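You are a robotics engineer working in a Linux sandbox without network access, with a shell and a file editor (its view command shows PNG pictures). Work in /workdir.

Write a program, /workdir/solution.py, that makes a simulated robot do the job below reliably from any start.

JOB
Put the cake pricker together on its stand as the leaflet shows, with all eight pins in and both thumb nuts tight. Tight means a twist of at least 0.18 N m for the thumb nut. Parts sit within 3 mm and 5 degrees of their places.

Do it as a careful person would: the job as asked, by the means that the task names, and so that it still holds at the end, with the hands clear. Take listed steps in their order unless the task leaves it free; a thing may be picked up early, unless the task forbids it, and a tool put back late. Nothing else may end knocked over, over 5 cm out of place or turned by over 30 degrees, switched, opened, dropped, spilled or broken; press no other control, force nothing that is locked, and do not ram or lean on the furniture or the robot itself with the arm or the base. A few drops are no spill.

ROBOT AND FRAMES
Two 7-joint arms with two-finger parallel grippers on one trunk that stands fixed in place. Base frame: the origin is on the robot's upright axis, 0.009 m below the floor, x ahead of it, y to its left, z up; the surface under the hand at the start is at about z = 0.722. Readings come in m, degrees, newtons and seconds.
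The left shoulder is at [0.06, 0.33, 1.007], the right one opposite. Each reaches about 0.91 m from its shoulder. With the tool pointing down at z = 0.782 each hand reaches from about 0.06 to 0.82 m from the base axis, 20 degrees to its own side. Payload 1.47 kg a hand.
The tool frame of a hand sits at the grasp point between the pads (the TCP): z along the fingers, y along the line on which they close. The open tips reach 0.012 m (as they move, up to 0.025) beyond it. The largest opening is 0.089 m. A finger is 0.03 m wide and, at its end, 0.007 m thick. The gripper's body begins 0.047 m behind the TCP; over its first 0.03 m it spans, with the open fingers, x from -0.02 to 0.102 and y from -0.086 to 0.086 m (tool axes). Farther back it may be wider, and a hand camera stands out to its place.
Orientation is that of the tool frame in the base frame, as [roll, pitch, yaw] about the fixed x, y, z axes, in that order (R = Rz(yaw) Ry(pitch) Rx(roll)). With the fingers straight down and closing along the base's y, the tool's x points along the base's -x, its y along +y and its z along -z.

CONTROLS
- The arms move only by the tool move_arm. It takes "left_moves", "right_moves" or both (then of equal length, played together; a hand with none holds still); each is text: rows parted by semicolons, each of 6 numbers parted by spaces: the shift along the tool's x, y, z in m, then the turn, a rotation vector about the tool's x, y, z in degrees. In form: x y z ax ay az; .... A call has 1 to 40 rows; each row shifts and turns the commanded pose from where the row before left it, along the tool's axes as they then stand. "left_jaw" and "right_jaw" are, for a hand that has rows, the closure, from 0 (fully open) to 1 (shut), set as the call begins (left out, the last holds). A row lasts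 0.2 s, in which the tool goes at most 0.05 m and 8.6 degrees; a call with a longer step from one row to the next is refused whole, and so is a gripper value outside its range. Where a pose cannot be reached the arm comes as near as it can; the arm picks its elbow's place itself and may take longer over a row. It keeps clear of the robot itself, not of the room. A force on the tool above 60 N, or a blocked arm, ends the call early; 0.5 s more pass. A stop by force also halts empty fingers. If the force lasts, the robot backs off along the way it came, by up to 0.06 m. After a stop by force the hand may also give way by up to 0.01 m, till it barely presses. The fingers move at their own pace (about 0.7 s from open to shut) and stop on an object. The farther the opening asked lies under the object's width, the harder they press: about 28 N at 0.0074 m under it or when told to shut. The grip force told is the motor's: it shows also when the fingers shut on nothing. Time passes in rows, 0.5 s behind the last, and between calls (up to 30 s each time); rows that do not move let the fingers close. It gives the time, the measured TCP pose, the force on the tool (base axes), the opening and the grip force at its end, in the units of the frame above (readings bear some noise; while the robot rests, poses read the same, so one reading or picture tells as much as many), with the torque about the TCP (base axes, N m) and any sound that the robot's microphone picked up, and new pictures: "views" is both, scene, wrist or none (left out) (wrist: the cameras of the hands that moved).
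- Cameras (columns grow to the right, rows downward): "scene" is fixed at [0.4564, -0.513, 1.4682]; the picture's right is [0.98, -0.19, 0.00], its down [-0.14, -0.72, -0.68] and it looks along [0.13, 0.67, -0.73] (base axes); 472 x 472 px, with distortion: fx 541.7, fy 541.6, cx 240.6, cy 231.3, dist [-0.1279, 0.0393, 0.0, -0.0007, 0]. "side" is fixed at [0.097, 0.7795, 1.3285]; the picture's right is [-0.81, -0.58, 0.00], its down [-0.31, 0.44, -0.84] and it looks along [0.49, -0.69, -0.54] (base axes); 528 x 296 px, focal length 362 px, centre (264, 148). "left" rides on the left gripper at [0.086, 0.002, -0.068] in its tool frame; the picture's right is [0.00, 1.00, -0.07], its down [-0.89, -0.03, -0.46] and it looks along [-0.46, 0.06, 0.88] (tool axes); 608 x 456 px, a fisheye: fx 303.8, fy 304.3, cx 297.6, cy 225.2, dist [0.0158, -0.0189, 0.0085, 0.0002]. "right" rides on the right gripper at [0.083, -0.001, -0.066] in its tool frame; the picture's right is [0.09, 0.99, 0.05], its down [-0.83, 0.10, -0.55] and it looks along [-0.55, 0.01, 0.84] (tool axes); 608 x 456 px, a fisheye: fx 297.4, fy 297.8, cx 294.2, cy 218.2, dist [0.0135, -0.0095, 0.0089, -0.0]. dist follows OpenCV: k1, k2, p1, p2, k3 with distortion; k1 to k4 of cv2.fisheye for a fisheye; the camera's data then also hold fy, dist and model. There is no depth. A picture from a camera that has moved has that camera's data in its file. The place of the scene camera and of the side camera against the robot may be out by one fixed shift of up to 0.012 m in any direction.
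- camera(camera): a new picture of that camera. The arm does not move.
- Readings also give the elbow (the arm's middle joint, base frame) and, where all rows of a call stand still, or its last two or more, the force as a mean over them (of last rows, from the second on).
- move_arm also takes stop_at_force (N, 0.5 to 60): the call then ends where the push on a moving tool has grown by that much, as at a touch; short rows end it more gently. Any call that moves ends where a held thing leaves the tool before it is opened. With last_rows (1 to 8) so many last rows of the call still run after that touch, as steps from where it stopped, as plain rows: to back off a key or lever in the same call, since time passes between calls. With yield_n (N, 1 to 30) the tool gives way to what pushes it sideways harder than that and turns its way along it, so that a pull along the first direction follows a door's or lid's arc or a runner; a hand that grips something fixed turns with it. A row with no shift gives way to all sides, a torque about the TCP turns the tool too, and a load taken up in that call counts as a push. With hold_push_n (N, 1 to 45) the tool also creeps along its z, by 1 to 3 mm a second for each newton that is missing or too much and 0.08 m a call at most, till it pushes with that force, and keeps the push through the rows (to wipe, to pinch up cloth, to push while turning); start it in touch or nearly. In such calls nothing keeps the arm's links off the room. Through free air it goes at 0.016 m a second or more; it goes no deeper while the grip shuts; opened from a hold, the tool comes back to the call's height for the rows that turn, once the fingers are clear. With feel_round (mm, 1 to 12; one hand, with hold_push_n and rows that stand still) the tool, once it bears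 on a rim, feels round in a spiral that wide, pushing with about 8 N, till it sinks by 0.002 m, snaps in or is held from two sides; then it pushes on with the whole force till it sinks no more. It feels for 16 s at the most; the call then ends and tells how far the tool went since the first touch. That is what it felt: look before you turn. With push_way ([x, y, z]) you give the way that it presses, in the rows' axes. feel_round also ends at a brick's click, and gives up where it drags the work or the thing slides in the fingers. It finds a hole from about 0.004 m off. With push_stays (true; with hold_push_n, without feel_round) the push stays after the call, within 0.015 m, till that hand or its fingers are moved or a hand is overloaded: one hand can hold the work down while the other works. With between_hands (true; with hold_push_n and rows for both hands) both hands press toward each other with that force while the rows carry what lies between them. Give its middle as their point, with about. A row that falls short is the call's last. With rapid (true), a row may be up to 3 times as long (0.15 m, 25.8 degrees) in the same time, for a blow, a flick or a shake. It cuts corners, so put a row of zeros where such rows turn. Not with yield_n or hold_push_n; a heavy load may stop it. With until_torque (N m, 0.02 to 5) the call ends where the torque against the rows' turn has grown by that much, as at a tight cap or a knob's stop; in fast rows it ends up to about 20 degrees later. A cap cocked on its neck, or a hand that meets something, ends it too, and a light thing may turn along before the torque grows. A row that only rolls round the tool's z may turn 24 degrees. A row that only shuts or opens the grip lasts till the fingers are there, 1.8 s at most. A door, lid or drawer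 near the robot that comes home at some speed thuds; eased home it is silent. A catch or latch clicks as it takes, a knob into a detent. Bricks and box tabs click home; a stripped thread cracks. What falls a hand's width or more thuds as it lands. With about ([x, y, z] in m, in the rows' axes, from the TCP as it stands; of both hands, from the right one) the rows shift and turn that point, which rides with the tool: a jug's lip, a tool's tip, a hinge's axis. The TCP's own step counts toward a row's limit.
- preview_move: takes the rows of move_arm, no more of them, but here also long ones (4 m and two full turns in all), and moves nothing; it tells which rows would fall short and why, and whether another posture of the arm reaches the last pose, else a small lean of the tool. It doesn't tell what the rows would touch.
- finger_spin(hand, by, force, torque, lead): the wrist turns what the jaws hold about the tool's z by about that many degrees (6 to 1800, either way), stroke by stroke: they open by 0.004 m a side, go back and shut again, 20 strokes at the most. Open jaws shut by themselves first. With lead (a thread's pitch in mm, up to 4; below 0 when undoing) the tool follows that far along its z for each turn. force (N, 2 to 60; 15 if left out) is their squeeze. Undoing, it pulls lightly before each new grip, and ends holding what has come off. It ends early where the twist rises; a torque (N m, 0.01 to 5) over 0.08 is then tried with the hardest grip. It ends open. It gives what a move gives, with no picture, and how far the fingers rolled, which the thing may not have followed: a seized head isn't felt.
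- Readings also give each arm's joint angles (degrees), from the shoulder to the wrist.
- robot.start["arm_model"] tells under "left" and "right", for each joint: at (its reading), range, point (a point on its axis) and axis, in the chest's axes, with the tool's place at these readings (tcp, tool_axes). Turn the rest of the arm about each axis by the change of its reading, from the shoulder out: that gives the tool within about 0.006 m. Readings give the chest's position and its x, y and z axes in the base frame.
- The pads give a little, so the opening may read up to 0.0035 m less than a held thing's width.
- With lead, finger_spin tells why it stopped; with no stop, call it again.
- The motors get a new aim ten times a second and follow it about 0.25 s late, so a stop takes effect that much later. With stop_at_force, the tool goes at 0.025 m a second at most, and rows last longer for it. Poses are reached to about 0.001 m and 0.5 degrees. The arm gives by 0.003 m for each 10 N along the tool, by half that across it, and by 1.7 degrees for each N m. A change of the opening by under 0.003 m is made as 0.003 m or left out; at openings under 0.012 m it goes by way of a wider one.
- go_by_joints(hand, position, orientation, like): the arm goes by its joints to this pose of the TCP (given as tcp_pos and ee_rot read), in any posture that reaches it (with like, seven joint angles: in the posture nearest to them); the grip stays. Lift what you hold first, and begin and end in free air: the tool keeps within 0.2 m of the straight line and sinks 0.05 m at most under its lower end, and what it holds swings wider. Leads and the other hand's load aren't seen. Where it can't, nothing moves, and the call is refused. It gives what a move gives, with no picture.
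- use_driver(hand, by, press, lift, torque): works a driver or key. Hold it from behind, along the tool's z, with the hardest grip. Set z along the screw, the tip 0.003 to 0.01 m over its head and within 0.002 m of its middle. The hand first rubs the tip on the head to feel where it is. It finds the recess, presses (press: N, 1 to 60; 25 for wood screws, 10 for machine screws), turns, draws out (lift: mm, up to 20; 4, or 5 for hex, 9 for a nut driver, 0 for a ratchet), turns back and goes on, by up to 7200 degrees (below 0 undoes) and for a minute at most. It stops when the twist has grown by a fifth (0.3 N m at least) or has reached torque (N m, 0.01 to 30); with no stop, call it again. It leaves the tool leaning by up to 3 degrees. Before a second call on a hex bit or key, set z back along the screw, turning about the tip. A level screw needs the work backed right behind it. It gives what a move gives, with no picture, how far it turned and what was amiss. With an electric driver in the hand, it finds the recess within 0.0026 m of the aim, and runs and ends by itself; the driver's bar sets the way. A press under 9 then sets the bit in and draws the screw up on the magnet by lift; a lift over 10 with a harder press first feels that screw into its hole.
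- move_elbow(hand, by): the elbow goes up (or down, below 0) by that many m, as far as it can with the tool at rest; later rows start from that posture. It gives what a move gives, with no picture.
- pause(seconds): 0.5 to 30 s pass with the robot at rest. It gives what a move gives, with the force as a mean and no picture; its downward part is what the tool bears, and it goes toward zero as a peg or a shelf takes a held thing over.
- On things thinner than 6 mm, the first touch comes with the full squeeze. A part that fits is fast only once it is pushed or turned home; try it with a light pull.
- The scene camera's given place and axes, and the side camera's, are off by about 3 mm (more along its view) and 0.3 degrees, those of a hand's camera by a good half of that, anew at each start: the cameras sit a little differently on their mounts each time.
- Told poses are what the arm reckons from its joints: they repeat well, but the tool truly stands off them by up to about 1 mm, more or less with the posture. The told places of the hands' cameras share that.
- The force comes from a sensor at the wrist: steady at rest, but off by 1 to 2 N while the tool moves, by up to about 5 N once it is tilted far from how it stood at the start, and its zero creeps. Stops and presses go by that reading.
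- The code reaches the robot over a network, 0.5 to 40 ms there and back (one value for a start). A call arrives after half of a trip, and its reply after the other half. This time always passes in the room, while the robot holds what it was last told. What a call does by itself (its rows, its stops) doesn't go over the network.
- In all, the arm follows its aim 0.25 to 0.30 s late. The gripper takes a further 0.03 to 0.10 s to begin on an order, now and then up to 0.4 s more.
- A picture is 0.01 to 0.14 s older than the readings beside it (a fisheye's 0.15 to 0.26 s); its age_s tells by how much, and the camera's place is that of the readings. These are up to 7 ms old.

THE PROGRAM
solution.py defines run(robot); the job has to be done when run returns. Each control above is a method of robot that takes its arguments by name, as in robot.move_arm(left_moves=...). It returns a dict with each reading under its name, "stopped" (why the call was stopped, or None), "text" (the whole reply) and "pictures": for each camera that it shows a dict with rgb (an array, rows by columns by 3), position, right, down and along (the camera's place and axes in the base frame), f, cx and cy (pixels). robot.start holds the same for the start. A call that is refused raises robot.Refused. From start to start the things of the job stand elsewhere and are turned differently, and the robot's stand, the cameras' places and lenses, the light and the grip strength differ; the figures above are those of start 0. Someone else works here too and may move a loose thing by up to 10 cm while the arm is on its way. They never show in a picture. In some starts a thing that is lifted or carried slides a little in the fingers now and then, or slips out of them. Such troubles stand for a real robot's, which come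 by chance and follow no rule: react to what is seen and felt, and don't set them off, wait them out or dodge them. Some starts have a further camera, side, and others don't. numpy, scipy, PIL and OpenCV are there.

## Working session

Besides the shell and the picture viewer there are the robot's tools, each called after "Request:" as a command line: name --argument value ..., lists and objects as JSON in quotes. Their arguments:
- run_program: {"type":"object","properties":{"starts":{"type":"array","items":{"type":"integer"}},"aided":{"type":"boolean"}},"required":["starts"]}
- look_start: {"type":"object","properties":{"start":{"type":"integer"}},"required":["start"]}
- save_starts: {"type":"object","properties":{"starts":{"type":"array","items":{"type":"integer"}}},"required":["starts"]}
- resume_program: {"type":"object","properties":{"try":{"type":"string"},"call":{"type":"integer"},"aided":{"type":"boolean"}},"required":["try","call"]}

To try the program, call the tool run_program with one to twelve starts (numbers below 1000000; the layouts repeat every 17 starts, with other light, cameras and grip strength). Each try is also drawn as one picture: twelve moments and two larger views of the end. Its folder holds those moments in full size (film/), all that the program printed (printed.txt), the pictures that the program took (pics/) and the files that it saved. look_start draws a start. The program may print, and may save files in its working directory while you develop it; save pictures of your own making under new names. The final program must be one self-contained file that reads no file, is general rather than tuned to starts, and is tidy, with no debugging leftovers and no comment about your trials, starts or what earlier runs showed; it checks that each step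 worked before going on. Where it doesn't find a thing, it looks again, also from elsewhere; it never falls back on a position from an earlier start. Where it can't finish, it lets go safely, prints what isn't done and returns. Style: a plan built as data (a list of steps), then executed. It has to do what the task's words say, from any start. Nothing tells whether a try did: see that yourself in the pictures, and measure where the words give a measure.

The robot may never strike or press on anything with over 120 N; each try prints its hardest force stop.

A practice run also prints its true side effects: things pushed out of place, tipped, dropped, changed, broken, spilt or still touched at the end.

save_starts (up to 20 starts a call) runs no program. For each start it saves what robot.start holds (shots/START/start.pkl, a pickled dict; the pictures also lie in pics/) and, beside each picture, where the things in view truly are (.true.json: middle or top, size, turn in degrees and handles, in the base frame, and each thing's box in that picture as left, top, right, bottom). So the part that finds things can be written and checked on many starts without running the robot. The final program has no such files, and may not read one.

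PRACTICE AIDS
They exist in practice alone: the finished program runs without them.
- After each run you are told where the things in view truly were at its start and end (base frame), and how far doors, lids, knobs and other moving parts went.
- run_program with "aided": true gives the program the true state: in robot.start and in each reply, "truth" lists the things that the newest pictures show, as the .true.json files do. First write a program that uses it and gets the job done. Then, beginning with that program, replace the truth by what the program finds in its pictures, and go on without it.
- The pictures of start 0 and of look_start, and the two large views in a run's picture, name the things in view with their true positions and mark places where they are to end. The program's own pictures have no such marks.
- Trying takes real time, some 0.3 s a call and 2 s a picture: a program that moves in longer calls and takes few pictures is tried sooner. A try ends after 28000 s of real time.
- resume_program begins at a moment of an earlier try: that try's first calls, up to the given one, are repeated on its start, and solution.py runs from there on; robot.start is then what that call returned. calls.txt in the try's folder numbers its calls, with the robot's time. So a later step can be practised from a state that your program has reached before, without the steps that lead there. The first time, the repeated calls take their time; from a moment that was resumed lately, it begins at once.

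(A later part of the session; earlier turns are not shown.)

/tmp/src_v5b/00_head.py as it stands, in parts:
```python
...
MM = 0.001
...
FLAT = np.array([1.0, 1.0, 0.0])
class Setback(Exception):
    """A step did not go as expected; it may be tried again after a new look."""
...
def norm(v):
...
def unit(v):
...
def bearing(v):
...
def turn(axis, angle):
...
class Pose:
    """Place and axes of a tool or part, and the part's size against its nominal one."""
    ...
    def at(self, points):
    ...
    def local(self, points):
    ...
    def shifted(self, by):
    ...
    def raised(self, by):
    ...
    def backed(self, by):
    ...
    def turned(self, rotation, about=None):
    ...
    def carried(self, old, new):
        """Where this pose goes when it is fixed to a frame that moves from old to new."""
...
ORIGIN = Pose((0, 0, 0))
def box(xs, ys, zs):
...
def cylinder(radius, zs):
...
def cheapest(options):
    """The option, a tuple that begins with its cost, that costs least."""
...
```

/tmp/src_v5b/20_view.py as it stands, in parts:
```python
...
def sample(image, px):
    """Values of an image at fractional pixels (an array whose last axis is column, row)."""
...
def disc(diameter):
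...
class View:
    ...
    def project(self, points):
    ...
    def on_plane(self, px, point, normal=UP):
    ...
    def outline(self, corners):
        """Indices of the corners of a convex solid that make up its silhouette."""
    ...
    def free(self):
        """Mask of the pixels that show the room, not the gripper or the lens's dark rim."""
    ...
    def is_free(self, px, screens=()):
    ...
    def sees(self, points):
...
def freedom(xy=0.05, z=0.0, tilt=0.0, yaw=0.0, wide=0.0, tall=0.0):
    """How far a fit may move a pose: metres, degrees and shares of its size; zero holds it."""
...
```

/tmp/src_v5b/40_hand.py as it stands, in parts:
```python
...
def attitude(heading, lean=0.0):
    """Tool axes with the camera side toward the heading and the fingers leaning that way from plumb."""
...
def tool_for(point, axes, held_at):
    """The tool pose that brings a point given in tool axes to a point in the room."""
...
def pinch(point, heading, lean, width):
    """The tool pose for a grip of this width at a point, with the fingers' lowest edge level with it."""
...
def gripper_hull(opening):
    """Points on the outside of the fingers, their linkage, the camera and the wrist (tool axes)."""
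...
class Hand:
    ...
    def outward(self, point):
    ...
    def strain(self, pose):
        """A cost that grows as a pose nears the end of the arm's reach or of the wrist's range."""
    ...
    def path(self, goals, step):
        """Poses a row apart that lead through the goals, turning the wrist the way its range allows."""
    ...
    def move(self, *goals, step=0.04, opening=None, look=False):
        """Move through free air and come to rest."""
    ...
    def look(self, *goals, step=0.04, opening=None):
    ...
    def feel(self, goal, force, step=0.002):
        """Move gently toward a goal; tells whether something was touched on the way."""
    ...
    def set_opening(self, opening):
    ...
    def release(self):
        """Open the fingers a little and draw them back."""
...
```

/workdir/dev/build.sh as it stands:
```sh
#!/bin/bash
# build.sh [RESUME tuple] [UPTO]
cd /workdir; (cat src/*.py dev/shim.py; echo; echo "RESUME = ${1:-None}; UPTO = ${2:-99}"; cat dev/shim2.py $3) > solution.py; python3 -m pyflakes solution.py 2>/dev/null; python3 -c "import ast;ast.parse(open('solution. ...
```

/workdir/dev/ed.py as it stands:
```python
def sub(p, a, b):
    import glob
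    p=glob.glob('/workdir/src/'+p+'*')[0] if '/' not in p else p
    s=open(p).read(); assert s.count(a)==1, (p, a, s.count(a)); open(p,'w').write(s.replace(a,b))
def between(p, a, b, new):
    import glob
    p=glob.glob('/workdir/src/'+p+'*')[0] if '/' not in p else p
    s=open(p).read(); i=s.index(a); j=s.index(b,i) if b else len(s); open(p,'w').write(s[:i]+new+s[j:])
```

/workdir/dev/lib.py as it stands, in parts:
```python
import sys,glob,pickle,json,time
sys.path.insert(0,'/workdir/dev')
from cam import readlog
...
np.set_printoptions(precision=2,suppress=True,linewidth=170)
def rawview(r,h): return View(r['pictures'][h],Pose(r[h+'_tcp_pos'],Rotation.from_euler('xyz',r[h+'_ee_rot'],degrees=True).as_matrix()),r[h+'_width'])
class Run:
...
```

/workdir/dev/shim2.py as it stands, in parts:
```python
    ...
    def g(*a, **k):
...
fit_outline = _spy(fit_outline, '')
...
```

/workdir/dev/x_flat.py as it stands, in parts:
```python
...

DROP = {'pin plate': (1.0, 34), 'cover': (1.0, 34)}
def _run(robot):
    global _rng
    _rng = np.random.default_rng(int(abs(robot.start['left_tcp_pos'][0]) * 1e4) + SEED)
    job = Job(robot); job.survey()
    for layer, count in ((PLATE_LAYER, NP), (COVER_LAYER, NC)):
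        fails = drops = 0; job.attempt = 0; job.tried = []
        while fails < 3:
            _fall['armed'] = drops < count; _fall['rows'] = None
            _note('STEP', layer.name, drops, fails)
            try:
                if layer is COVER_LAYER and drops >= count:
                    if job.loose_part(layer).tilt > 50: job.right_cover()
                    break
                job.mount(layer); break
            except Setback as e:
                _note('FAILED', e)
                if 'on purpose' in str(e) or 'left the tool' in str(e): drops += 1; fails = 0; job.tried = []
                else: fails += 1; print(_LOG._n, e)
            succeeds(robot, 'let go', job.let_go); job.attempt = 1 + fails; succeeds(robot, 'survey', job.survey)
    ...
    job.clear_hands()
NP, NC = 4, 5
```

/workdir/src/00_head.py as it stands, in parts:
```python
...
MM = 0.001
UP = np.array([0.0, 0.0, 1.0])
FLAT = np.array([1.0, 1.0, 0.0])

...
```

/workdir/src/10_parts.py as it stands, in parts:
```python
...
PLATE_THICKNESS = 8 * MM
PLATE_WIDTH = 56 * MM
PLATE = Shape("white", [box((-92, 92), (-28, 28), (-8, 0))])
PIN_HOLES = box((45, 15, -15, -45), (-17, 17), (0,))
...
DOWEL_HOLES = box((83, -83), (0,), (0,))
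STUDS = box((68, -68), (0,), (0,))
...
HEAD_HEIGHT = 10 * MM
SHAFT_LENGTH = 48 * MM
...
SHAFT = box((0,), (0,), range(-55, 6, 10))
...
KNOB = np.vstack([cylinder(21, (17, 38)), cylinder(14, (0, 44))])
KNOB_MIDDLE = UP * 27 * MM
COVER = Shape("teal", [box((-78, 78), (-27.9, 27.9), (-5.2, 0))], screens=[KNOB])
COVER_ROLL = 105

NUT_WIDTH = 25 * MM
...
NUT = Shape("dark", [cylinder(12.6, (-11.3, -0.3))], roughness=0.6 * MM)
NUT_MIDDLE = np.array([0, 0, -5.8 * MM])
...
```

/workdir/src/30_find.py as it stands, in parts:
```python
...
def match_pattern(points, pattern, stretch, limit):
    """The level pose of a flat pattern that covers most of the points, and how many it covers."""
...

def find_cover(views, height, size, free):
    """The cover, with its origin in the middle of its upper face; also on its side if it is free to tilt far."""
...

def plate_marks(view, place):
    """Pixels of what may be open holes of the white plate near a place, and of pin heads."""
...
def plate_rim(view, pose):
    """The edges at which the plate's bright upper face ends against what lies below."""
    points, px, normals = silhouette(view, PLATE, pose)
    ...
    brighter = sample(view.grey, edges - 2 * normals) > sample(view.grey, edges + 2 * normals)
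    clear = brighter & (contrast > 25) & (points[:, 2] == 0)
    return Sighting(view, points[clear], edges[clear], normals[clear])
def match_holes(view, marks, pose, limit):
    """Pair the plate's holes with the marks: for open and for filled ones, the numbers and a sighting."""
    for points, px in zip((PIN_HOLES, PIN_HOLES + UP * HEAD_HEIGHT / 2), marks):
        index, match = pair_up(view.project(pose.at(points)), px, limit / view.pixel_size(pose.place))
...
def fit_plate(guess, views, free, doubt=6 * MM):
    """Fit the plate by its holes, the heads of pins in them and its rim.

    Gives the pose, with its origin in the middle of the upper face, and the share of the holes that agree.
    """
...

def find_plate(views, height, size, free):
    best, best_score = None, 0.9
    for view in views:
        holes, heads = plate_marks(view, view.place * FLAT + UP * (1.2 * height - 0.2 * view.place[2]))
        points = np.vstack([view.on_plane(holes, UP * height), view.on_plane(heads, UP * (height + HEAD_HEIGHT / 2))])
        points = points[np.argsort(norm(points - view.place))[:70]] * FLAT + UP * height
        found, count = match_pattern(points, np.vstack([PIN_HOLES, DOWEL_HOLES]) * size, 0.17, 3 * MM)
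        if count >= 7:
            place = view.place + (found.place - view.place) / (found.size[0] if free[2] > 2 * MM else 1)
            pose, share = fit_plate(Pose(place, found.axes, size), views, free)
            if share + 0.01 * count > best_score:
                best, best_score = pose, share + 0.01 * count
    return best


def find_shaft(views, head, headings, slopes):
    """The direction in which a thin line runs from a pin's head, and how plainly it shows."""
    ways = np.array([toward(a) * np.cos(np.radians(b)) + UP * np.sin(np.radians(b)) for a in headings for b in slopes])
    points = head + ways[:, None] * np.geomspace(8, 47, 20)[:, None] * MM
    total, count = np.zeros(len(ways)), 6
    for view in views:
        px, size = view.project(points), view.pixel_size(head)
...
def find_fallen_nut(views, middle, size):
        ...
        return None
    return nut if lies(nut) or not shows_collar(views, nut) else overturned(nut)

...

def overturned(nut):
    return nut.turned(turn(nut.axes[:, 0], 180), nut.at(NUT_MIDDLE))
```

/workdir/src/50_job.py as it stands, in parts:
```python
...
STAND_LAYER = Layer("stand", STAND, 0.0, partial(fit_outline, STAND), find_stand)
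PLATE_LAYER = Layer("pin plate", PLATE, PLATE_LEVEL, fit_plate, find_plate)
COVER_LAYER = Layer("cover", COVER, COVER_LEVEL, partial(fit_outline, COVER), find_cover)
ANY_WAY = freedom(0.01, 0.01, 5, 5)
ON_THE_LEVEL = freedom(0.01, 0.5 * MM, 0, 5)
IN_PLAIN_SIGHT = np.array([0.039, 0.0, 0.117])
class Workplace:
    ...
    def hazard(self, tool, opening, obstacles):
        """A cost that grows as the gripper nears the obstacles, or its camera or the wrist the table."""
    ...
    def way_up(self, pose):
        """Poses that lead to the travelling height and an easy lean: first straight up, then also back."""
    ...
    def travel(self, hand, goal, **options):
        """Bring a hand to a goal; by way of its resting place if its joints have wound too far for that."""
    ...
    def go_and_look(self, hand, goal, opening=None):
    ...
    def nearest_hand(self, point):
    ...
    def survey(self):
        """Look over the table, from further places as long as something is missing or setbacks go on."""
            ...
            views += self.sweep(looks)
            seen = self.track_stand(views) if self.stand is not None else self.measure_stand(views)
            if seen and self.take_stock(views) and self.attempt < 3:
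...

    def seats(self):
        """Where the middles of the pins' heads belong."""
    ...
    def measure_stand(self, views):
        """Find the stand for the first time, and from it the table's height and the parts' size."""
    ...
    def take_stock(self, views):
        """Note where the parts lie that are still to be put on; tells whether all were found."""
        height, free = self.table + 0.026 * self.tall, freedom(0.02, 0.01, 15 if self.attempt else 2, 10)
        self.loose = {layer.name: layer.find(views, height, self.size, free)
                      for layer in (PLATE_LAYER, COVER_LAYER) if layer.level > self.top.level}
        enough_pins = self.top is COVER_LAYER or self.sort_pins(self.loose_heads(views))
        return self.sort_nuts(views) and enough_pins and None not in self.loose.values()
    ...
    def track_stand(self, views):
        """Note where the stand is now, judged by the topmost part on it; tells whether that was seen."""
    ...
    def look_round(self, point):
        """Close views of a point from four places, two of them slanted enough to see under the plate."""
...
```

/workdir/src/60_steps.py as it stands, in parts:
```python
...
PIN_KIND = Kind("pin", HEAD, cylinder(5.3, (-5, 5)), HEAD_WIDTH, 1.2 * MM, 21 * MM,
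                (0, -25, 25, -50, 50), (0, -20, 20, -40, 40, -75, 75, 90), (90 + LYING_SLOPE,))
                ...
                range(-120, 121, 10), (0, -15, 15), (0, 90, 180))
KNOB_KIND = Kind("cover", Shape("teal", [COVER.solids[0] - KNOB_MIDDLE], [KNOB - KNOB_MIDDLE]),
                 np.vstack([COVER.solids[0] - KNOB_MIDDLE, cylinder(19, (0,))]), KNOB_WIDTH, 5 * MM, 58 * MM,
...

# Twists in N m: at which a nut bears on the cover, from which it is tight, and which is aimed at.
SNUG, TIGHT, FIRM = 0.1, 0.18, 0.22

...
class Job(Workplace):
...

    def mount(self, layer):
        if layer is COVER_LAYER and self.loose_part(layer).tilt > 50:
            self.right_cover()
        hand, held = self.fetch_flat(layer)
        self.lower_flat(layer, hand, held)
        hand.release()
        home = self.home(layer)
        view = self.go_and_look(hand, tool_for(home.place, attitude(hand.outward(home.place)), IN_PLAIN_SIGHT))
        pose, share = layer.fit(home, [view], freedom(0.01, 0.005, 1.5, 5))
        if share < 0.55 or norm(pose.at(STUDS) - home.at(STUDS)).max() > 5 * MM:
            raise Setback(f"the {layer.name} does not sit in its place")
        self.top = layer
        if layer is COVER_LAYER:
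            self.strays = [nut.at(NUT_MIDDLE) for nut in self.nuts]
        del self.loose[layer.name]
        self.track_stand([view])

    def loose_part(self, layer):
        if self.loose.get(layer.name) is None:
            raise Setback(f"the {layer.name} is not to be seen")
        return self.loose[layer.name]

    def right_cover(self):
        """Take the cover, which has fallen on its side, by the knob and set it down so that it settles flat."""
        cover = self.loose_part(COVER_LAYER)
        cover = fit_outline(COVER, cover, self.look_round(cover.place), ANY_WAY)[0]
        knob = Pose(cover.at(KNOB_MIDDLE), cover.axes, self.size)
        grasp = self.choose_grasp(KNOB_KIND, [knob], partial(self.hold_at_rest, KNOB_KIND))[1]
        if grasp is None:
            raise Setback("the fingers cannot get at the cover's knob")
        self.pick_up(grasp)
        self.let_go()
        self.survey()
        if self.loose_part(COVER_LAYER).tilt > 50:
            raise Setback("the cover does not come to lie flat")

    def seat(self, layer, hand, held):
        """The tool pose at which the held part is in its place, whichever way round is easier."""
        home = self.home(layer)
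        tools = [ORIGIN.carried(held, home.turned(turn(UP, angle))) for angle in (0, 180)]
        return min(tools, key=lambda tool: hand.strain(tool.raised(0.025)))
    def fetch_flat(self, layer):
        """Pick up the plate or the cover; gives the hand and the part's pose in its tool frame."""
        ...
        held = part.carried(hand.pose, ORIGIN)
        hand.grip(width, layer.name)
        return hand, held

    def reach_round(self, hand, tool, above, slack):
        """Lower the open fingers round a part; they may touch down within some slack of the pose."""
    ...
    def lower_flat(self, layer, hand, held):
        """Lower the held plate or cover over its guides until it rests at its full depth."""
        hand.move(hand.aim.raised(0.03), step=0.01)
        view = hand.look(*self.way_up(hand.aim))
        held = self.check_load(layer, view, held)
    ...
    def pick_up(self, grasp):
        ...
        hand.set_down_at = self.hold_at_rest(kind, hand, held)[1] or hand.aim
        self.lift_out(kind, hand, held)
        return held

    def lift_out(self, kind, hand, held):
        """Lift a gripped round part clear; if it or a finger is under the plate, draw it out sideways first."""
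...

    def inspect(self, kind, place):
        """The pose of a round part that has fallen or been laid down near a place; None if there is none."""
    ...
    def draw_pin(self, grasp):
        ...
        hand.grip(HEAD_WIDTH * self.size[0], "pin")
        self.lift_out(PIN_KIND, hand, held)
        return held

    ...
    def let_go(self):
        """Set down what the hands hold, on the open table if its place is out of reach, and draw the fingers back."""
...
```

View /tmp/m.png

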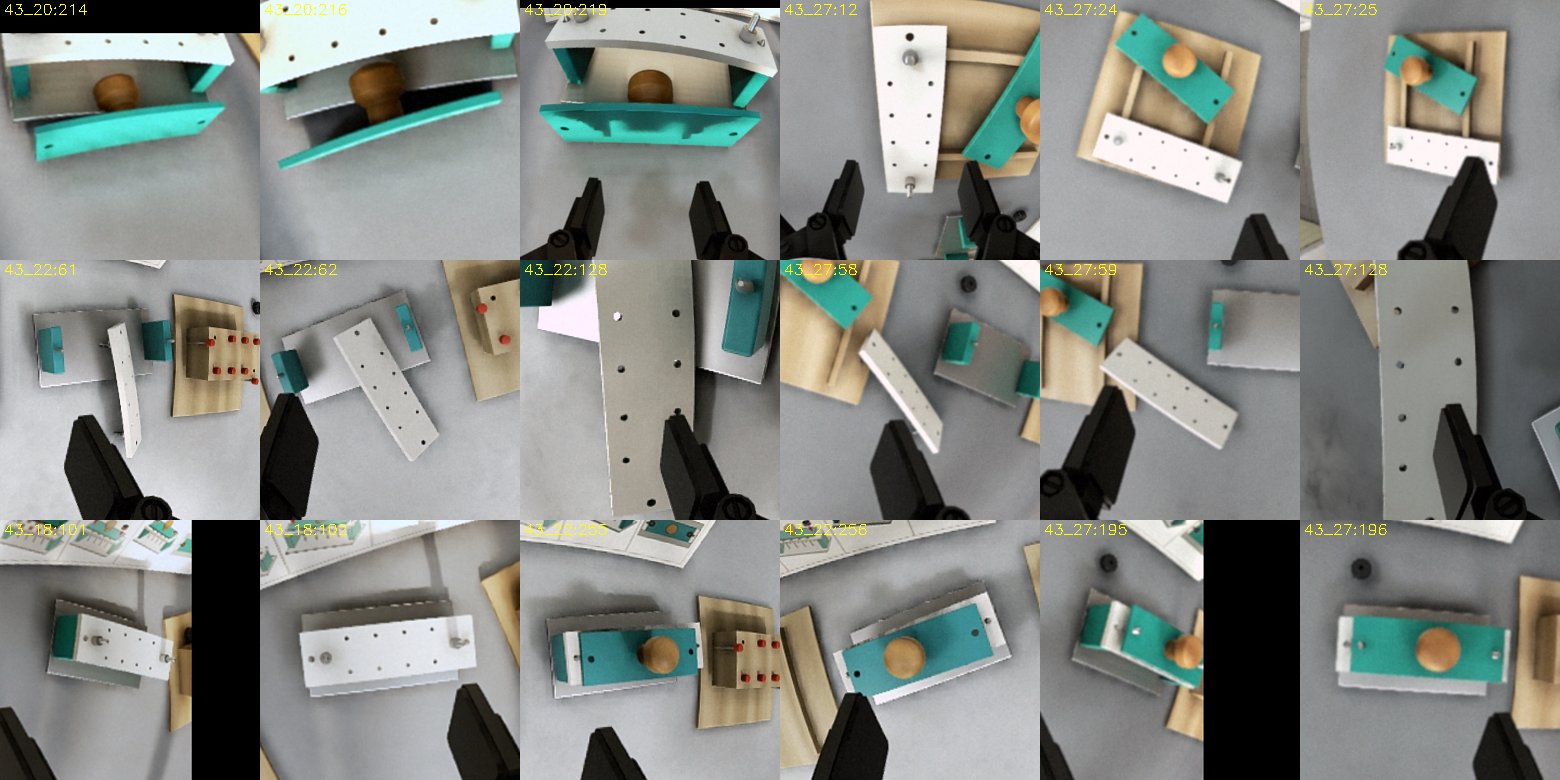

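```bash
cd /workdir/dev; python3 - <<'EOF'
from ed import *
between('30','def find_cover','def plate_marks','''def rolls(free):
    """The turns about its long axis at which a flat part is looked for; several if it may have fallen."""
    return (0, 42, -42, 78, -78) if free[3] > 5 else (0,)


def flipped(pose, shape):
    """The other pose in which a shape has the same outline."""
    return pose.turned(turn(pose.axes[:, 0], 180), pose.at(shape.solids[0].mean(0)))


def right_side_out(views, pose, shape, bareness):
    """The pose of a flat part, flipped if the face that should carry its knob or studs shows bare."""
    votes = sum(bareness(view, pose) * unit(pose.local(view.place))[2] for view in views)
    return flipped(pose, shape) if votes > 0 else pose


def cover_bareness(view, cover):
    return np.sign(sample(view.teal, view.project([cover.place]))) @ view.sees([cover.place])


def find_cover(views, height, size, free):
    """The cover, with its origin in the middle of the face with the knob."""
    best, best_share = None, 0.55
    for view in views:
        mask = cv2.morphologyEx(((view.teal > 0) & (view.free > 0)).astype(np.uint8), cv2.MORPH_OPEN, disc(3))
        contours = cv2.findContours(mask, cv2.RETR_EXTERNAL, cv2.CHAIN_APPROX_NONE)[0]
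        patches = [view.on_plane(c[:, 0], UP * height)[:, :2] / MM for c in contours if cv2.contourArea(c) > 200]
        for a, b in itertools.combinations_with_replacement(patches, 2):
            middle, sides, angle = cv2.minAreaRect(np.vstack([a, b]).astype(np.float32))
            place, axes = (*np.multiply(middle, MM), height), turn(UP, angle + 90 * (sides[0] < sides[1]))
            for roll in rolls(free):
                if 120 < max(sides) / size[0] < 185 and (12 if roll else 42) < min(sides) / size[0] < 75:
                    pose, share = fit_outline(COVER, Pose(place, axes @ turn(AHEAD, roll), size), views, free, 0.01)
                    if share > best_share:
                        best, best_share = pose, share
    return best and right_side_out(views, best, COVER, cover_bareness)


def near_face(view, plate):
    """The offset from the plate's origin to the face that a camera sees."""
    return -UP * PLATE_THICKNESS * (plate.local(view.place)[2] < 0)


def plate_bareness(view, plate):
    """Positive where the places of the studs look plain, negative where something stands on them."""
    patch = np.vstack([cylinder(radius, (0,)) for radius in (2, 4, 6, 8)]) + near_face(view, plate)
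    px = view.project(plate.at(STUDS[:, None] + patch))
    grey = sample(view.grey, px)
    return np.clip(1 - grey.std(1) / (0.04 * grey.mean(1) + 1), -1, 1) @ view.is_free(px).all(1)


''')
sub('30','''(points[:, 2] == 0)''','''(points[:, 2] == near_face(view, pose)[2])''')
sub('30','''"""The edges at which the plate's bright upper face ends against what lies below."""''','''"""The edges at which the plate's bright face ends against what lies below."""''')
sub('30','''zip((PIN_HOLES, PIN_HOLES + UP''','''zip((PIN_HOLES + near_face(view, pose), PIN_HOLES + UP''')
sub('30','''in the middle of the upper face, and the share of the holes that agree.''','''in the middle of the face with the studs, and the share of the holes that agree.''')
between('30','def find_plate','def find_shaft','''def find_plate(views, height, size, free):
    """The plate, found by the pattern of its holes, which looks narrower or wider if it is tilted."""
    options = [(0, None)]
    for view in views:
        holes, heads = plate_marks(view, view.place * FLAT + UP * (1.2 * height - 0.2 * view.place[2]))
        points = np.vstack([view.on_plane(holes, UP * height), view.on_plane(heads, UP * (height + HEAD_HEIGHT / 2))])
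        points = points[np.argsort(norm(points - view.place))[:70]] * FLAT + UP * height
        patterns = [np.vstack([PIN_HOLES, DOWEL_HOLES]) * size * (1, y, 1) for y in (1, 0.8, 0.6, 0.4, 1.2)]
        found, count = max((match_pattern(points, pattern, 0.17, 3 * MM) for pattern in patterns[:len(rolls(free))]),
                           key=lambda match: match[1])
        for roll in rolls(free) * (count >= 7):
            place = view.place + (found.place - view.place) / (found.size[0] if free[2] > 2 * MM else 1)
            pose, share = fit_plate(Pose(place, found.axes @ turn(AHEAD, roll), size), views, free)
            if share + 0.01 * count > 0.9:
                matches = [match_holes(other, plate_marks(other, place), pose, 2 * MM) for other in views]
                options.append((-sum(len(numbers) for numbers, _ in itertools.chain(*matches)), pose))
    best = cheapest(options)[1]
    return best and right_side_out(views, best, PLATE, plate_bareness)


''')
sub('00','''UP = np.array([0.0, 0.0, 1.0])
''','''AHEAD = np.array([1.0, 0.0, 0.0])
UP = np.array([0.0, 0.0, 1.0])
''')
sub('10','''KNOB_MIDDLE = UP * 27 * MM
''','')
sub('10','''COVER_ROLL = 105
''','')
sub('30','''else overturned(nut)''','''else flipped(nut, NUT)''')
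between('30','def overturned',None,'')
between('60','KNOB_KIND = Kind','''
# Twists in''','')
EOF
cd ..; tail -8 src/30_find.py; cat > /tmp/p1.py <<'EOF'
import sys,re; sys.path.insert(0,'/workdir/dev')
from lib import *
for n in sys.argv[1:]:
    R=Run(n); L=open(f'runs/0{n.replace("_","_start")}/notes.txt').readlines(); prev=-99
    for a,b in zip(L,L[1:]):
        if ' stock ' not in a: continue
        e=int(a.split()[0]); first=e-prev>10; prev=e
        if not first or e>170 or b.count("y")<4 and 'None,' not in b: continue
        table=float(a.split()[4]); size=np.array(re.search(r'\[(.*?)\]',b).group(1).split(),float)
        views=[R.view(k) for k in range(max(1,e-9),e+1) if R.L[k][2]['pictures']][-5:]
        t=time.time(); p=find_plate(views,table+.026*size[2],size,freedom(0.02,0.01,15,10))
        print(n,e,'%.1fs'%(time.time()-t),end=' ')
        if p is None: print(None); continue
        out=[]
        for v in views:
            patch = np.vstack([cylinder(radius, (0,)) for radius in (2, 4, 6, 8)]) + near_face(v, p)
            px = v.project(p.at(STUDS[:, None] + patch)); g=sample(v.grey,px)
            out+=list(np.round(g.std(1)/g.mean(1)*100).astype(int)[v.is_free(px).all(1)])
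        print(np.round(p.place*1000),'y%.0f t%.0f'%(p.heading,p.tilt),*out)
EOF
python3 /tmp/p1.py 43_18 43_20 43_22 43_27
```

```text
        collar += sample(view.grey, view.project(pose.at(cylinder(2, (3.5,))))).mean()
    return collar < face


def lies(part):
    return 20 < part.tilt < 160


43_18 11 0.8s [496. 443. 726.] y72 t1 11 14
43_18 41 2.0s [570. 168. 714.] y175 t4 11 10 14 20 18 15
43_18 61 1.4s [587. 167. 715.] y-29 t5 10 13 18 17 16 15
43_18 81 1.4s [532. 175. 712.] y171 t3 12 17 16 13
43_20 11 0.7s [519. 491. 820.] y65 t2 13 19
43_20 38 1.4s [548. 353. 807.] y1 t11 18 21 27 21 19
43_20 67 1.7s [599. 191. 806.] y111 t5 15 21 17 17 19 19 17
43_20 98 2.2s [660. 178. 807.] y-13 t0 14 20 20 17 21 31 24
43_20 129 3.4s [615. 199. 809.] y-23 t6 13 15 17 22 20 30 16 28 22
43_22 11 2.0s [565. 558. 727.] y76 t0 18 12 16 15 22 19
43_22 27 1.2s [553. 546. 727.] y70 t0 16 13 16
43_22 45 1.2s [553. 546. 727.] y-111 t0 17 16 16
43_22 62 0.7s [591. 263. 722.] y19 t139 1 1 1 0 1 0
43_22 147 1.4s [598. 294. 724.] y-171 t140 1 3 1 0 0
43_27 11 1.5s [592. 440. 733.] y80 t0 10 14 9 17 12 15 16
43_27 25 0.7s [607. 437. 734.] y-101 t1 14 20 11 13
43_27 42 1.2s [645. 400. 736.] y73 t161 0 0 0 0 0 0
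43_27 59 0.7s [589. 303. 734.] y-130 t135 0 0 1 1 0 0
43_27 144 1.4s [547. 265. 719.] y-140 t1 14 19 17 17 14 9
43_27 164 2.0s [581. 183. 723.] y-4 t4 14 14 19 20 16 13 15 12
```

```bash
cd /workdir/dev; python3 - <<'EOF'
from ed import *
between('60','    def mount(self, layer):','    def seat(self','''    def mount(self, layer):
        """Put the plate or the cover in its place, unless it has slipped there by itself."""
        slipped = norm(self.loose_part(layer).place - self.home(layer).place) < 0.01
        if slipped and self.sits(layer, self.nearest_hand(self.stand.place)):
            return
        if self.loose_part(layer).tilt > 50:
            self.turn_face_up(layer)
        hand, held = self.fetch_flat(layer)
        self.lower_flat(layer, hand, held)
        hand.release()
        if not self.sits(layer, hand):
            raise Setback(f"the {layer.name} does not sit in its place")

    def loose_part(self, layer):
        if self.loose.get(layer.name) is None:
            raise Setback(f"the {layer.name} is not to be seen")
        return self.loose[layer.name]

    def sits(self, layer, hand):
        """See whether a layer is in its place; if so it counts as the top of the stand from now on."""
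        home = self.home(layer)
        view = self.go_and_look(hand, tool_for(home.place, attitude(hand.outward(home.place)), IN_PLAIN_SIGHT))
        pose, share = layer.fit(home, [view], freedom(0.01, 0.005, 1.5, 5))
        if share < 0.55 or norm(pose.at(STUDS) - home.at(STUDS)).max() > 5 * MM or self.loose_part(layer).tilt > 50:
            return False
        self.top = layer
        if layer is COVER_LAYER:
            self.strays = [nut.at(NUT_MIDDLE) for nut in self.nuts]
        del self.loose[layer.name]
        self.track_stand([view])
        return True

    def turn_face_up(self, layer):
        """Take a flat part that has fallen over by its upper long edge, and lay it aslant so that it settles flat."""
        part, solid = self.loose_part(layer), layer.shape.solids[0]
        part = layer.fit(part, self.look_round(part.place), ANY_WAY)[0]
        part = part.turned(turn(part.axes[:, 2], 180 * (part.axes[2, 1] < 0)))
        _, width, thickness = np.ptp(solid, axis=0) * self.size
        opening, obstacles, options = thickness + 22 * MM, self.obstacles(), []
        for hand, x, slant, heading, lean, way in itertools.product(
                self.hands.values(), (0, -0.04, 0.04), range(-24, 25, 12), (0, 180), (0, 20, 40), (0, 180)):
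            edge = Pose((x, width / 2 - 9 * MM, -thickness / 2), turn(AHEAD, slant - 90))
            grip = pinch(-9 * MM * UP, heading, lean, thickness).carried(ORIGIN, edge)
            laid = Pose(self.open_spot - 0.02 * AHEAD, turn(UP, way) @ turn(AHEAD, 45), self.size)
            take = grip.carried(ORIGIN, part)
            put = grip.carried(ORIGIN, laid).raised(self.table - laid.at(solid)[:, 2].min())
            cost = sum(hand.strain(tool.backed(0.06)) + self.hazard(tool, opening, obstacles) for tool in (take, put))
            options.append((cost + 0.7 * abs(slant) + 0.4 * lean + 200 * abs(x) - 0.5 * take.tilt, hand, take, put))
        _, hand, take, put = cheapest(options)
        self.travel(hand, take.backed(0.04), opening=opening)
        hand.feel(take, 3, 0.003)
        hand.set_opening(0)
        hand.set_down_at = put
        self.lift_out(hand, part.carried(take, ORIGIN).at(np.vstack([solid, *layer.shape.screens])))
        self.let_go()
        self.survey()
        if self.loose_part(layer).tilt > 50:
            raise Setback(f"the {layer.name} does not come to lie face up")

''')
sub('60','''        hand.grip(width, layer.name)
        return hand, held
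''','''        hand.grip(width, layer.name)
        self.lift_out(hand, held.at(layer.shape.solids[0]))
        return hand, held
''')
sub('60','''        hand.move(hand.aim.raised(0.03), step=0.01)
        view = hand.look(*self.way_up(hand.aim))''','''        view = hand.look(*self.way_up(hand.aim))''')
between('60','    def lift_out','    def inspect','''    def lift_out(self, hand, outside):
        """Lift a gripped part, given by points in the tool frame; draw it out sideways first if it is under the plate."""
        x, y, z = self.stand.local(hand.aim.at(np.vstack([outside, gripper_hull(hand.width)]))).T
        side = np.sign(np.median(y))
        shift = (PLATE_WIDTH / 2 + 7 * MM - side * y)[(z < -3 * MM) & (np.abs(x) < 0.095)].max(initial=0)
        if shift > 0 and z[len(outside):].min() < -3 * MM and self.top is not STAND_LAYER:
            hand.move(hand.aim.raised(3 * MM))
            if hand.feel(hand.aim.shifted(self.stand.axes[:, 1] * side * shift), 10, 0.004):
                hand.release()
                raise Setback("the part is caught under the plate")
        hand.move(hand.aim.raised(SHAFT_LENGTH * self.tall + 0.012), step=0.012)

''')
sub('60','''        self.lift_out(kind, hand, held)
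''','''        self.lift_out(hand, held.at(SHAFT if kind is PIN_KIND else kind.outside))
''')
sub('60','''        self.lift_out(PIN_KIND, hand, held)
''','''        self.lift_out(hand, held.at(SHAFT))
''')
between('50','''            seen = self.track_stand(views) if''','''    def seats(self)''','''            seen = self.track_stand(views) if self.stand else self.measure_stand(views)
            if self.stand and self.take_stock(views) and seen and self.attempt < 3:
                return
        if not self.stand:
            raise Setback("the stand is not to be seen")

''')
between('50','''        height, free = self.table + 0.026''','''        enough_pins =''','''        free = freedom(0.02, 0.01, 15 if self.attempt else 2, 10)
        self.loose = {layer.name: layer.find(views, self.table + 0.026 * self.tall, self.size, free)
                      or layer.find(views, self.home(layer).place[2], self.size, free)
                      for layer in (PLATE_LAYER, COVER_LAYER) if layer.level > self.top.level}
''')
s=open('/workdir/dev/x_flat.py').read().replace('job.right_cover()','job.turn_face_up(layer)')
open('/workdir/dev/x_flat.py','w').write(s)
EOF
cd ..; cat > /tmp/c2.py <<'EOF'
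import sys,re; sys.path.insert(0,'/workdir/dev')
from lib import *
for n in sys.argv[1:]:
    R=Run(n); L=open(f'runs/0{n.replace("_","_start")}/notes.txt').readlines(); prev=-99; out=[]
    for a,b in zip(L,L[1:]):
        if ' stock ' not in a: continue
        e=int(a.split()[0]); first=e-prev>10; prev=e
        if not first: continue
        table=float(a.split()[4]); size=np.array(re.search(r'\[(.*?)\]',b).group(1).split(),float)
        views=[R.view(k) for k in range(max(1,e-9),e+1) if R.L[k][2]['pictures']][-5:]
        t=time.time(); p=find_cover(views,table+.026*size[2],size,freedom(0.02,0.01,15,10))
        out.append('%d:%s'%(e,p and '%d,%d,%d t%.0f h%.0f v%.1f'%(*p.place*1000,p.tilt,bearing(p.axes[:,2])*(p.tilt>30),sum(cover_bareness(v,p)*unit(p.local(v.place))[2] for v in views))))
    print(n,'; '.join(out))
for n,ids,table,size,layer in (('43_18',[97,98,101,102],.6986,[.95,.95,.958],PLATE_LAYER),('43_22',[251,252,255,256],.699,[.95,.95,1.02],COVER_LAYER),('43_27',[191,192,195,196],.706,[.98,.98,1.04],COVER_LAYER)):
    R=Run(n); views=[R.view(k) for k in ids]; size=np.array(size)
    for h in (.026,.058+layer.level):
        p=layer.find(views,table+h*size[2],size,freedom(0.02,0.01,15,10)); print(n,h,p and (np.round(p.place*1000),round(p.tilt)))
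EOF
python3 /tmp/c2.py 43_18 43_20 43_22 43_27 42_18
```

```text
43_18 11:610,454,723 t5 h0 v-2.4; 41:611,453,724 t3 h0 v-1.8; 61:611,453,724 t2 h0 v-1.8; 81:611,454,724 t3 h0 v-1.8
43_20 11:642,484,817 t1 h0 v-2.3; 38:641,484,817 t2 h0 v-1.8; 67:641,484,817 t2 h0 v-1.8; 98:641,483,817 t2 h0 v-1.8; 129:642,484,817 t2 h0 v-2.5; 174:643,484,817 t2 h0 v-1.8; 203:595,185,821 t79 h-179 v-0.2; 235:595,185,821 t79 h-179 v-0.2; 266:604,191,836 t99 h1 v-0.0; 308:583,204,796 t1 h0 v-3.0; 334:571,201,796 t4 h-0 v-3.0; 369:572,200,796 t2 h0 v-3.5
43_22 11:655,574,723 t6 h-0 v-2.3; 27:655,574,720 t7 h-0 v-1.7; 45:655,574,721 t7 h-0 v-1.7; 62:655,574,721 t6 h-0 v-1.7; 147:654,575,721 t6 h-0 v-1.7; 202:661,574,721 t6 h-0 v-1.7; 219:618,462,721 t12 h-0 v-1.9; 236:561,313,701 t3 h-0 v-2.4
43_27 11:705,444,731 t1 h0 v-3.0; 25:719,445,732 t3 h0 v-2.3; 42:720,445,733 t2 h0 v-2.3; 59:720,446,732 t2 h0 v-2.3; 144:720,446,733 t2 h0 v-2.3; 164:720,446,732 t2 h0 v-2.3
42_18 11:636,408,722 t2 h0 v-2.5; 158:535,305,737 t116 h-147 v-0.8
43_18 0.026 (array([638., 162., 762.]), 0)
43_18 0.066 (array([638., 162., 762.]), 0)
43_22 0.026 (array([643., 298., 769.]), 7)
43_22 0.081 (array([643., 298., 770.]), 1)
43_27 0.026 None
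43_27 0.081 (array([655., 156., 790.]), 2)
```

```bash
cd /workdir/dev; python3 - <<'EOF'
from ed import *
between('30','def cover_bareness','def find_cover','''def cover_bareness(view, cover):
    """Positive where the cover shows its own colour in its middle, negative where only beside it."""
    px = view.project(cover.at(box((0, -45, 45), (0,), (0,))))
    return (sample(view.teal, px) > 0) @ np.array([2, -0.5, -0.5]) * view.is_free(px)[0]


''')
sub('50','''ON_THE_LEVEL =''','''AS_FALLEN = freedom(0.02, 0.01, 15, 10)
ON_THE_LEVEL =''')
sub('50','''freedom(0.02, 0.01, 15 if self.attempt else 2, 10)''','''AS_FALLEN if self.attempt else freedom(0.02, 0.01, 2, 10)''')
sub('60','''        part = layer.fit(part, self.look_round(part.place), ANY_WAY)[0]
''','''        part = layer.find(self.look_round(part.place), part.place[2], self.size, AS_FALLEN) or part
''')
EOF
cd ..; cat > /tmp/c3.py <<'EOF'
import sys,re; sys.path.insert(0,'/workdir/dev')
from lib import *
R=Run('43_20'); size=np.array([1.013,1.013,1.073])
for e in (217,249,287):
    views=[R.view(k) for k in range(e-3,e+1)]
    p=find_cover(views,.821,size,AS_FALLEN); print(p.place*1000,p.tilt,bearing(p.axes[:,2]),sum(cover_bareness(v,p)*unit(p.local(v.place))[2] for v in views))
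EOF
python3 /tmp/c3.py; python3 /tmp/c2.py 43_20 42_18 | head -2; sed -i 's/^NP, NC = 4, 5/NP, NC = 5, 6/' dev/x_flat.py; python3 - <<'EOF'
s=open('/workdir/dev/x_flat.py').read()
s=s.replace("DROP = {'pin plate': (1.0, 34), 'cover': (1.0, 34)}","DROP = {'pin plate': (1.0, 28), 'cover': (1.0, 28)}")
open('/workdir/dev/x_flat.py','w').write(s)
EOF
dev/build.sh None 99 dev/x_flat.py
```

```text
[604.28 184.37 817.65] 92.14579828552918 0.7279768606615531 -0.9350359825803677
[604.45 184.48 816.5 ] 92.03465971076282 0.6553174038643605 -0.9716750650318035
[604.32 184.82 816.57] 92.03145086739211 0.5977961678354639 -0.8969844178258772
43_20 11:642,484,817 t1 h0 v-1.7; 38:641,484,817 t2 h0 v-1.4; 67:641,484,817 t2 h0 v-1.4; 98:641,483,817 t2 h0 v-1.4; 129:642,484,817 t2 h0 v-1.8; 174:643,484,817 t2 h0 v-1.4; 203:595,185,821 t79 h-179 v-0.0; 235:595,185,821 t79 h-179 v-0.0; 266:604,191,836 t99 h1 v-0.0; 308:583,204,796 t1 h0 v-2.0; 334:571,201,796 t4 h-0 v-2.0; 369:572,200,796 t2 h0 v-2.3
42_18 11:636,408,722 t2 h0 v-2.2; 158:535,305,737 t116 h-147 v-0.8
```

Request:
run_program --starts '[22,27,24,28]'

```text
start 22: the program ran to its end; ended at 1073 s after 380 calls; force stops 0; side effects: sp cover was dropped, not set down; sp plate was dropped, not set down; picture: runs/044_start22/film.png
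truly, at the start (base frame, m): pricker stand middle [0.646, 0.298, 0.734], turned -81.0 degrees; pin plate middle [0.564, 0.557, 0.735], turned 76.0 degrees; pricker pin middle [0.665, 0.142, 0.737], turned -95.0 degrees; pricker pin middle [0.676, 0.09, 0.737], turned -50.0 degrees; pricker pin middle [0.679, 0.052, 0.737], turned 156.0 degrees; pricker pin middle [0.681, 0.015, 0.737], turned 49.0 degrees; pricker pin middle [0.627, 0.124, 0.737], turned -86.0 degrees; pricker pin middle [0.63, 0.087, 0.737], turned -126.0 degrees; pricker pin middle [0.632, 0.049, 0.737], turned -24.0 degrees; pricker pin middle [0.618, 0.014, 0.737], turned -67.0 degrees; pricker cover middle [0.654, 0.572, 0.739], turned 77.0 degrees; thumb nut middle [0.756, -0.07, 0.706], turned 41.0 degrees; thumb nut middle [0.882, 0.136, 0.706], turned 11.0 degrees; pin board middle [0.649, 0.069, 0.727], turned -86.0 degrees; plate board middle [0.613, 0.545, 0.708], turned -85.0 degrees
truly, at the end (base frame, m): pricker stand middle [0.646, 0.298, 0.734], turned -81.0 degrees; pin plate middle [0.576, 0.42, 0.717], turned 11.0 degrees; pricker pin middle [0.665, 0.142, 0.737], turned -95.0 degrees; pricker pin middle [0.676, 0.09, 0.737], turned -50.0 degrees; pricker pin middle [0.679, 0.052, 0.737], turned 156.0 degrees; pricker pin middle [0.681, 0.015, 0.737], turned 49.0 degrees; pricker pin middle [0.627, 0.124, 0.737], turned -86.0 degrees; pricker pin middle [0.63, 0.087, 0.737], turned -126.0 degrees; pricker pin middle [0.632, 0.049, 0.737], turned -24.0 degrees; pricker pin middle [0.618, 0.014, 0.737], turned -67.0 degrees; pricker cover middle [0.506, 0.273, 0.722], turned 178.0 degrees; thumb nut middle [0.756, -0.07, 0.706], turned 41.0 degrees; thumb nut middle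 [0.882, 0.136, 0.706], turned 11.0 degrees; plate board middle [0.613, 0.549, 0.708], turned -85.0 degrees
59 the pin plate is not to be seen
83 the pin plate is not to be seen
107 the pin plate is not to be seen
pin plate drops 2 fails 3
cover drops 6 fails 0

start 27: the program ran to its end; ended at 533 s after 197 calls; force stops 0; side effects: sp cover was dropped, not set down; picture: runs/044_start27/film.png
truly, at the start (base frame, m): pricker stand middle [0.653, 0.155, 0.742], turned -100.0 degrees; pin plate middle [0.591, 0.439, 0.742], turned -100.0 degrees; pricker pin middle [0.661, -0.017, 0.746], turned -100.0 degrees; pricker pin middle [0.654, -0.056, 0.746], turned -143.0 degrees; pricker pin middle [0.648, -0.094, 0.746], turned -132.0 degrees; pricker pin middle [0.637, -0.149, 0.746], turned -141.0 degrees; pricker pin middle [0.613, -0.009, 0.746], turned -100.0 degrees; pricker pin middle [0.606, -0.048, 0.746], turned -16.0 degrees; pricker pin middle [0.6, -0.086, 0.746], turned -42.0 degrees; pricker pin middle [0.594, -0.124, 0.746], turned 43.0 degrees; pricker cover middle [0.705, 0.444, 0.749], turned 56.0 degrees; thumb nut middle [0.756, 0.212, 0.714], turned -86.0 degrees; thumb nut middle [0.678, -0.107, 0.722], turned 28.0 degrees; pin board middle [0.622, -0.07, 0.736], turned -100.0 degrees
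truly, at the end (base frame, m): pricker stand middle [0.653, 0.155, 0.742], turned -100.0 degrees; pin plate middle [0.607, 0.44, 0.742], turned -102.0 degrees; pricker pin middle [0.661, -0.017, 0.746], turned -100.0 degrees; pricker pin middle [0.654, -0.056, 0.746], turned -143.0 degrees; pricker pin middle [0.648, -0.094, 0.746], turned -132.0 degrees; pricker pin middle [0.637, -0.149, 0.746], turned -141.0 degrees; pricker pin middle [0.613, -0.009, 0.746], turned -100.0 degrees; pricker pin middle [0.606, -0.048, 0.746], turned -16.0 degrees; pricker pin middle [0.6, -0.086, 0.746], turned -42.0 degrees; pricker pin middle [0.594, -0.124, 0.746], turned 43.0 degrees; pricker cover middle [0.64, 0.163, 0.758], turned 80.0 degrees; thumb nut middle [0.756, 0.212, 0.714], turned -86.0 degrees; thumb nut middle [0.678, -0.107, 0.722], turned 28.0 degrees; plate board middle [0.677, 0.44, 0.716], turned -99.0 degrees
15 the left hand did not get a proper hold of the pin plate
29 the left hand did not get a proper hold of the pin plate
59 the left hand did not get a proper hold of the pin plate
pin plate drops 0 fails 3
cover drops 6 fails 0

start 24: the program ran to its end; ended at 892 s after 324 calls; force stops 0; side effects: sp plate was dropped, not set down; sp cover was dropped, not set down; picture: runs/044_start24/film.png
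truly, at the start (base frame, m): pricker stand middle [0.613, 0.169, 0.743], turned -87.0 degrees; pin plate middle [0.535, 0.411, 0.743], turned -96.0 degrees; pricker pin middle [0.657, -0.013, 0.746], turned -29.0 degrees; pricker pin middle [0.66, -0.052, 0.746], turned 122.0 degrees; pricker pin middle [0.664, -0.09, 0.746], turned -19.0 degrees; pricker pin middle [0.667, -0.147, 0.746], turned 144.0 degrees; pricker pin middle [0.608, -0.017, 0.746], turned -160.0 degrees; pricker pin middle [0.596, -0.077, 0.746], turned 3.0 degrees; pricker pin middle [0.615, -0.095, 0.746], turned 121.0 degrees; pricker pin middle [0.619, -0.133, 0.746], turned -85.0 degrees; pricker cover middle [0.642, 0.433, 0.749], turned 78.0 degrees; thumb nut middle [0.596, -0.208, 0.715], turned -69.0 degrees; thumb nut middle [0.735, 0.077, 0.715], turned 133.0 degrees; pin board middle [0.633, -0.074, 0.736], turned -85.0 degrees; plate board middle [0.59, 0.403, 0.717], turned -85.0 degrees
truly, at the end (base frame, m): pricker stand middle [0.614, 0.168, 0.743], turned -87.0 degrees; pin plate middle [0.614, 0.169, 0.782], turned 93.0 degrees; pricker pin middle [0.657, -0.013, 0.746], turned -29.0 degrees; pricker pin middle [0.66, -0.052, 0.746], turned 122.0 degrees; pricker pin middle [0.664, -0.09, 0.746], turned -19.0 degrees; pricker pin middle [0.667, -0.147, 0.746], turned 144.0 degrees; pricker pin middle [0.608, -0.017, 0.746], turned -160.0 degrees; pricker pin middle [0.596, -0.077, 0.746], turned 3.0 degrees; pricker pin middle [0.615, -0.095, 0.746], turned 121.0 degrees; pricker pin middle [0.619, -0.133, 0.746], turned -85.0 degrees; pricker cover middle [0.615, 0.169, 0.806], turned 93.0 degrees; thumb nut middle [0.596, -0.208, 0.715], turned -69.0 degrees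; thumb nut middle [0.735, 0.077, 0.715], turned 133.0 degrees; plate board middle [0.59, 0.403, 0.717], turned -85.0 degrees
pin plate drops 5 fails 0
cover drops 5 fails 0

start 28: the program ran to its end; ended at 1090 s after 396 calls; force stops 0; side effects: sp cover was dropped, not set down; sp plate was dropped, not set down; picture: runs/044_start28/film.png
truly, at the start (base frame, m): pricker stand middle [0.708, 0.035, 0.737], turned -95.0 degrees; pin plate middle [0.636, 0.327, 0.738], turned -57.0 degrees; pricker pin middle [0.703, -0.133, 0.74], turned 174.0 degrees; pricker pin middle [0.697, -0.169, 0.74], turned -74.0 degrees; pricker pin middle [0.692, -0.204, 0.74], turned -26.0 degrees; pricker pin middle [0.687, -0.24, 0.74], turned -70.0 degrees; pricker pin middle [0.64, -0.117, 0.738], turned 104.0 degrees; pricker pin middle [0.653, -0.162, 0.74], turned 113.0 degrees; pricker pin middle [0.629, -0.187, 0.738], turned 75.0 degrees; pricker pin middle [0.642, -0.233, 0.74], turned -99.0 degrees; pricker cover middle [0.736, 0.353, 0.745], turned 137.0 degrees; thumb nut middle [0.639, -0.329, 0.708], turned 167.0 degrees; thumb nut middle [0.577, -0.304, 0.708], turned 174.0 degrees; pin board middle [0.668, -0.182, 0.73], turned -99.0 degrees
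truly, at the end (base frame, m): pricker stand middle [0.709, 0.035, 0.737], turned -95.0 degrees; pin plate middle [0.708, 0.034, 0.777], turned -95.0 degrees; pricker pin middle [0.703, -0.133, 0.74], turned 174.0 degrees; pricker pin middle [0.697, -0.169, 0.74], turned -74.0 degrees; pricker pin middle [0.692, -0.204, 0.74], turned -26.0 degrees; pricker pin middle [0.687, -0.24, 0.74], turned -70.0 degrees; pricker pin middle [0.64, -0.117, 0.738], turned 104.0 degrees; pricker pin middle [0.653, -0.162, 0.74], turned 113.0 degrees; pricker pin middle [0.629, -0.187, 0.738], turned 75.0 degrees; pricker pin middle [0.642, -0.233, 0.74], turned -99.0 degrees; pricker cover middle [0.709, 0.034, 0.802], turned 85.0 degrees; thumb nut middle [0.639, -0.329, 0.708], turned 167.0 degrees; thumb nut middle [0.577, -0.304, 0.708], turned 174.0 degrees
pin plate drops 5 fails 0
cover drops 6 fails 0
```

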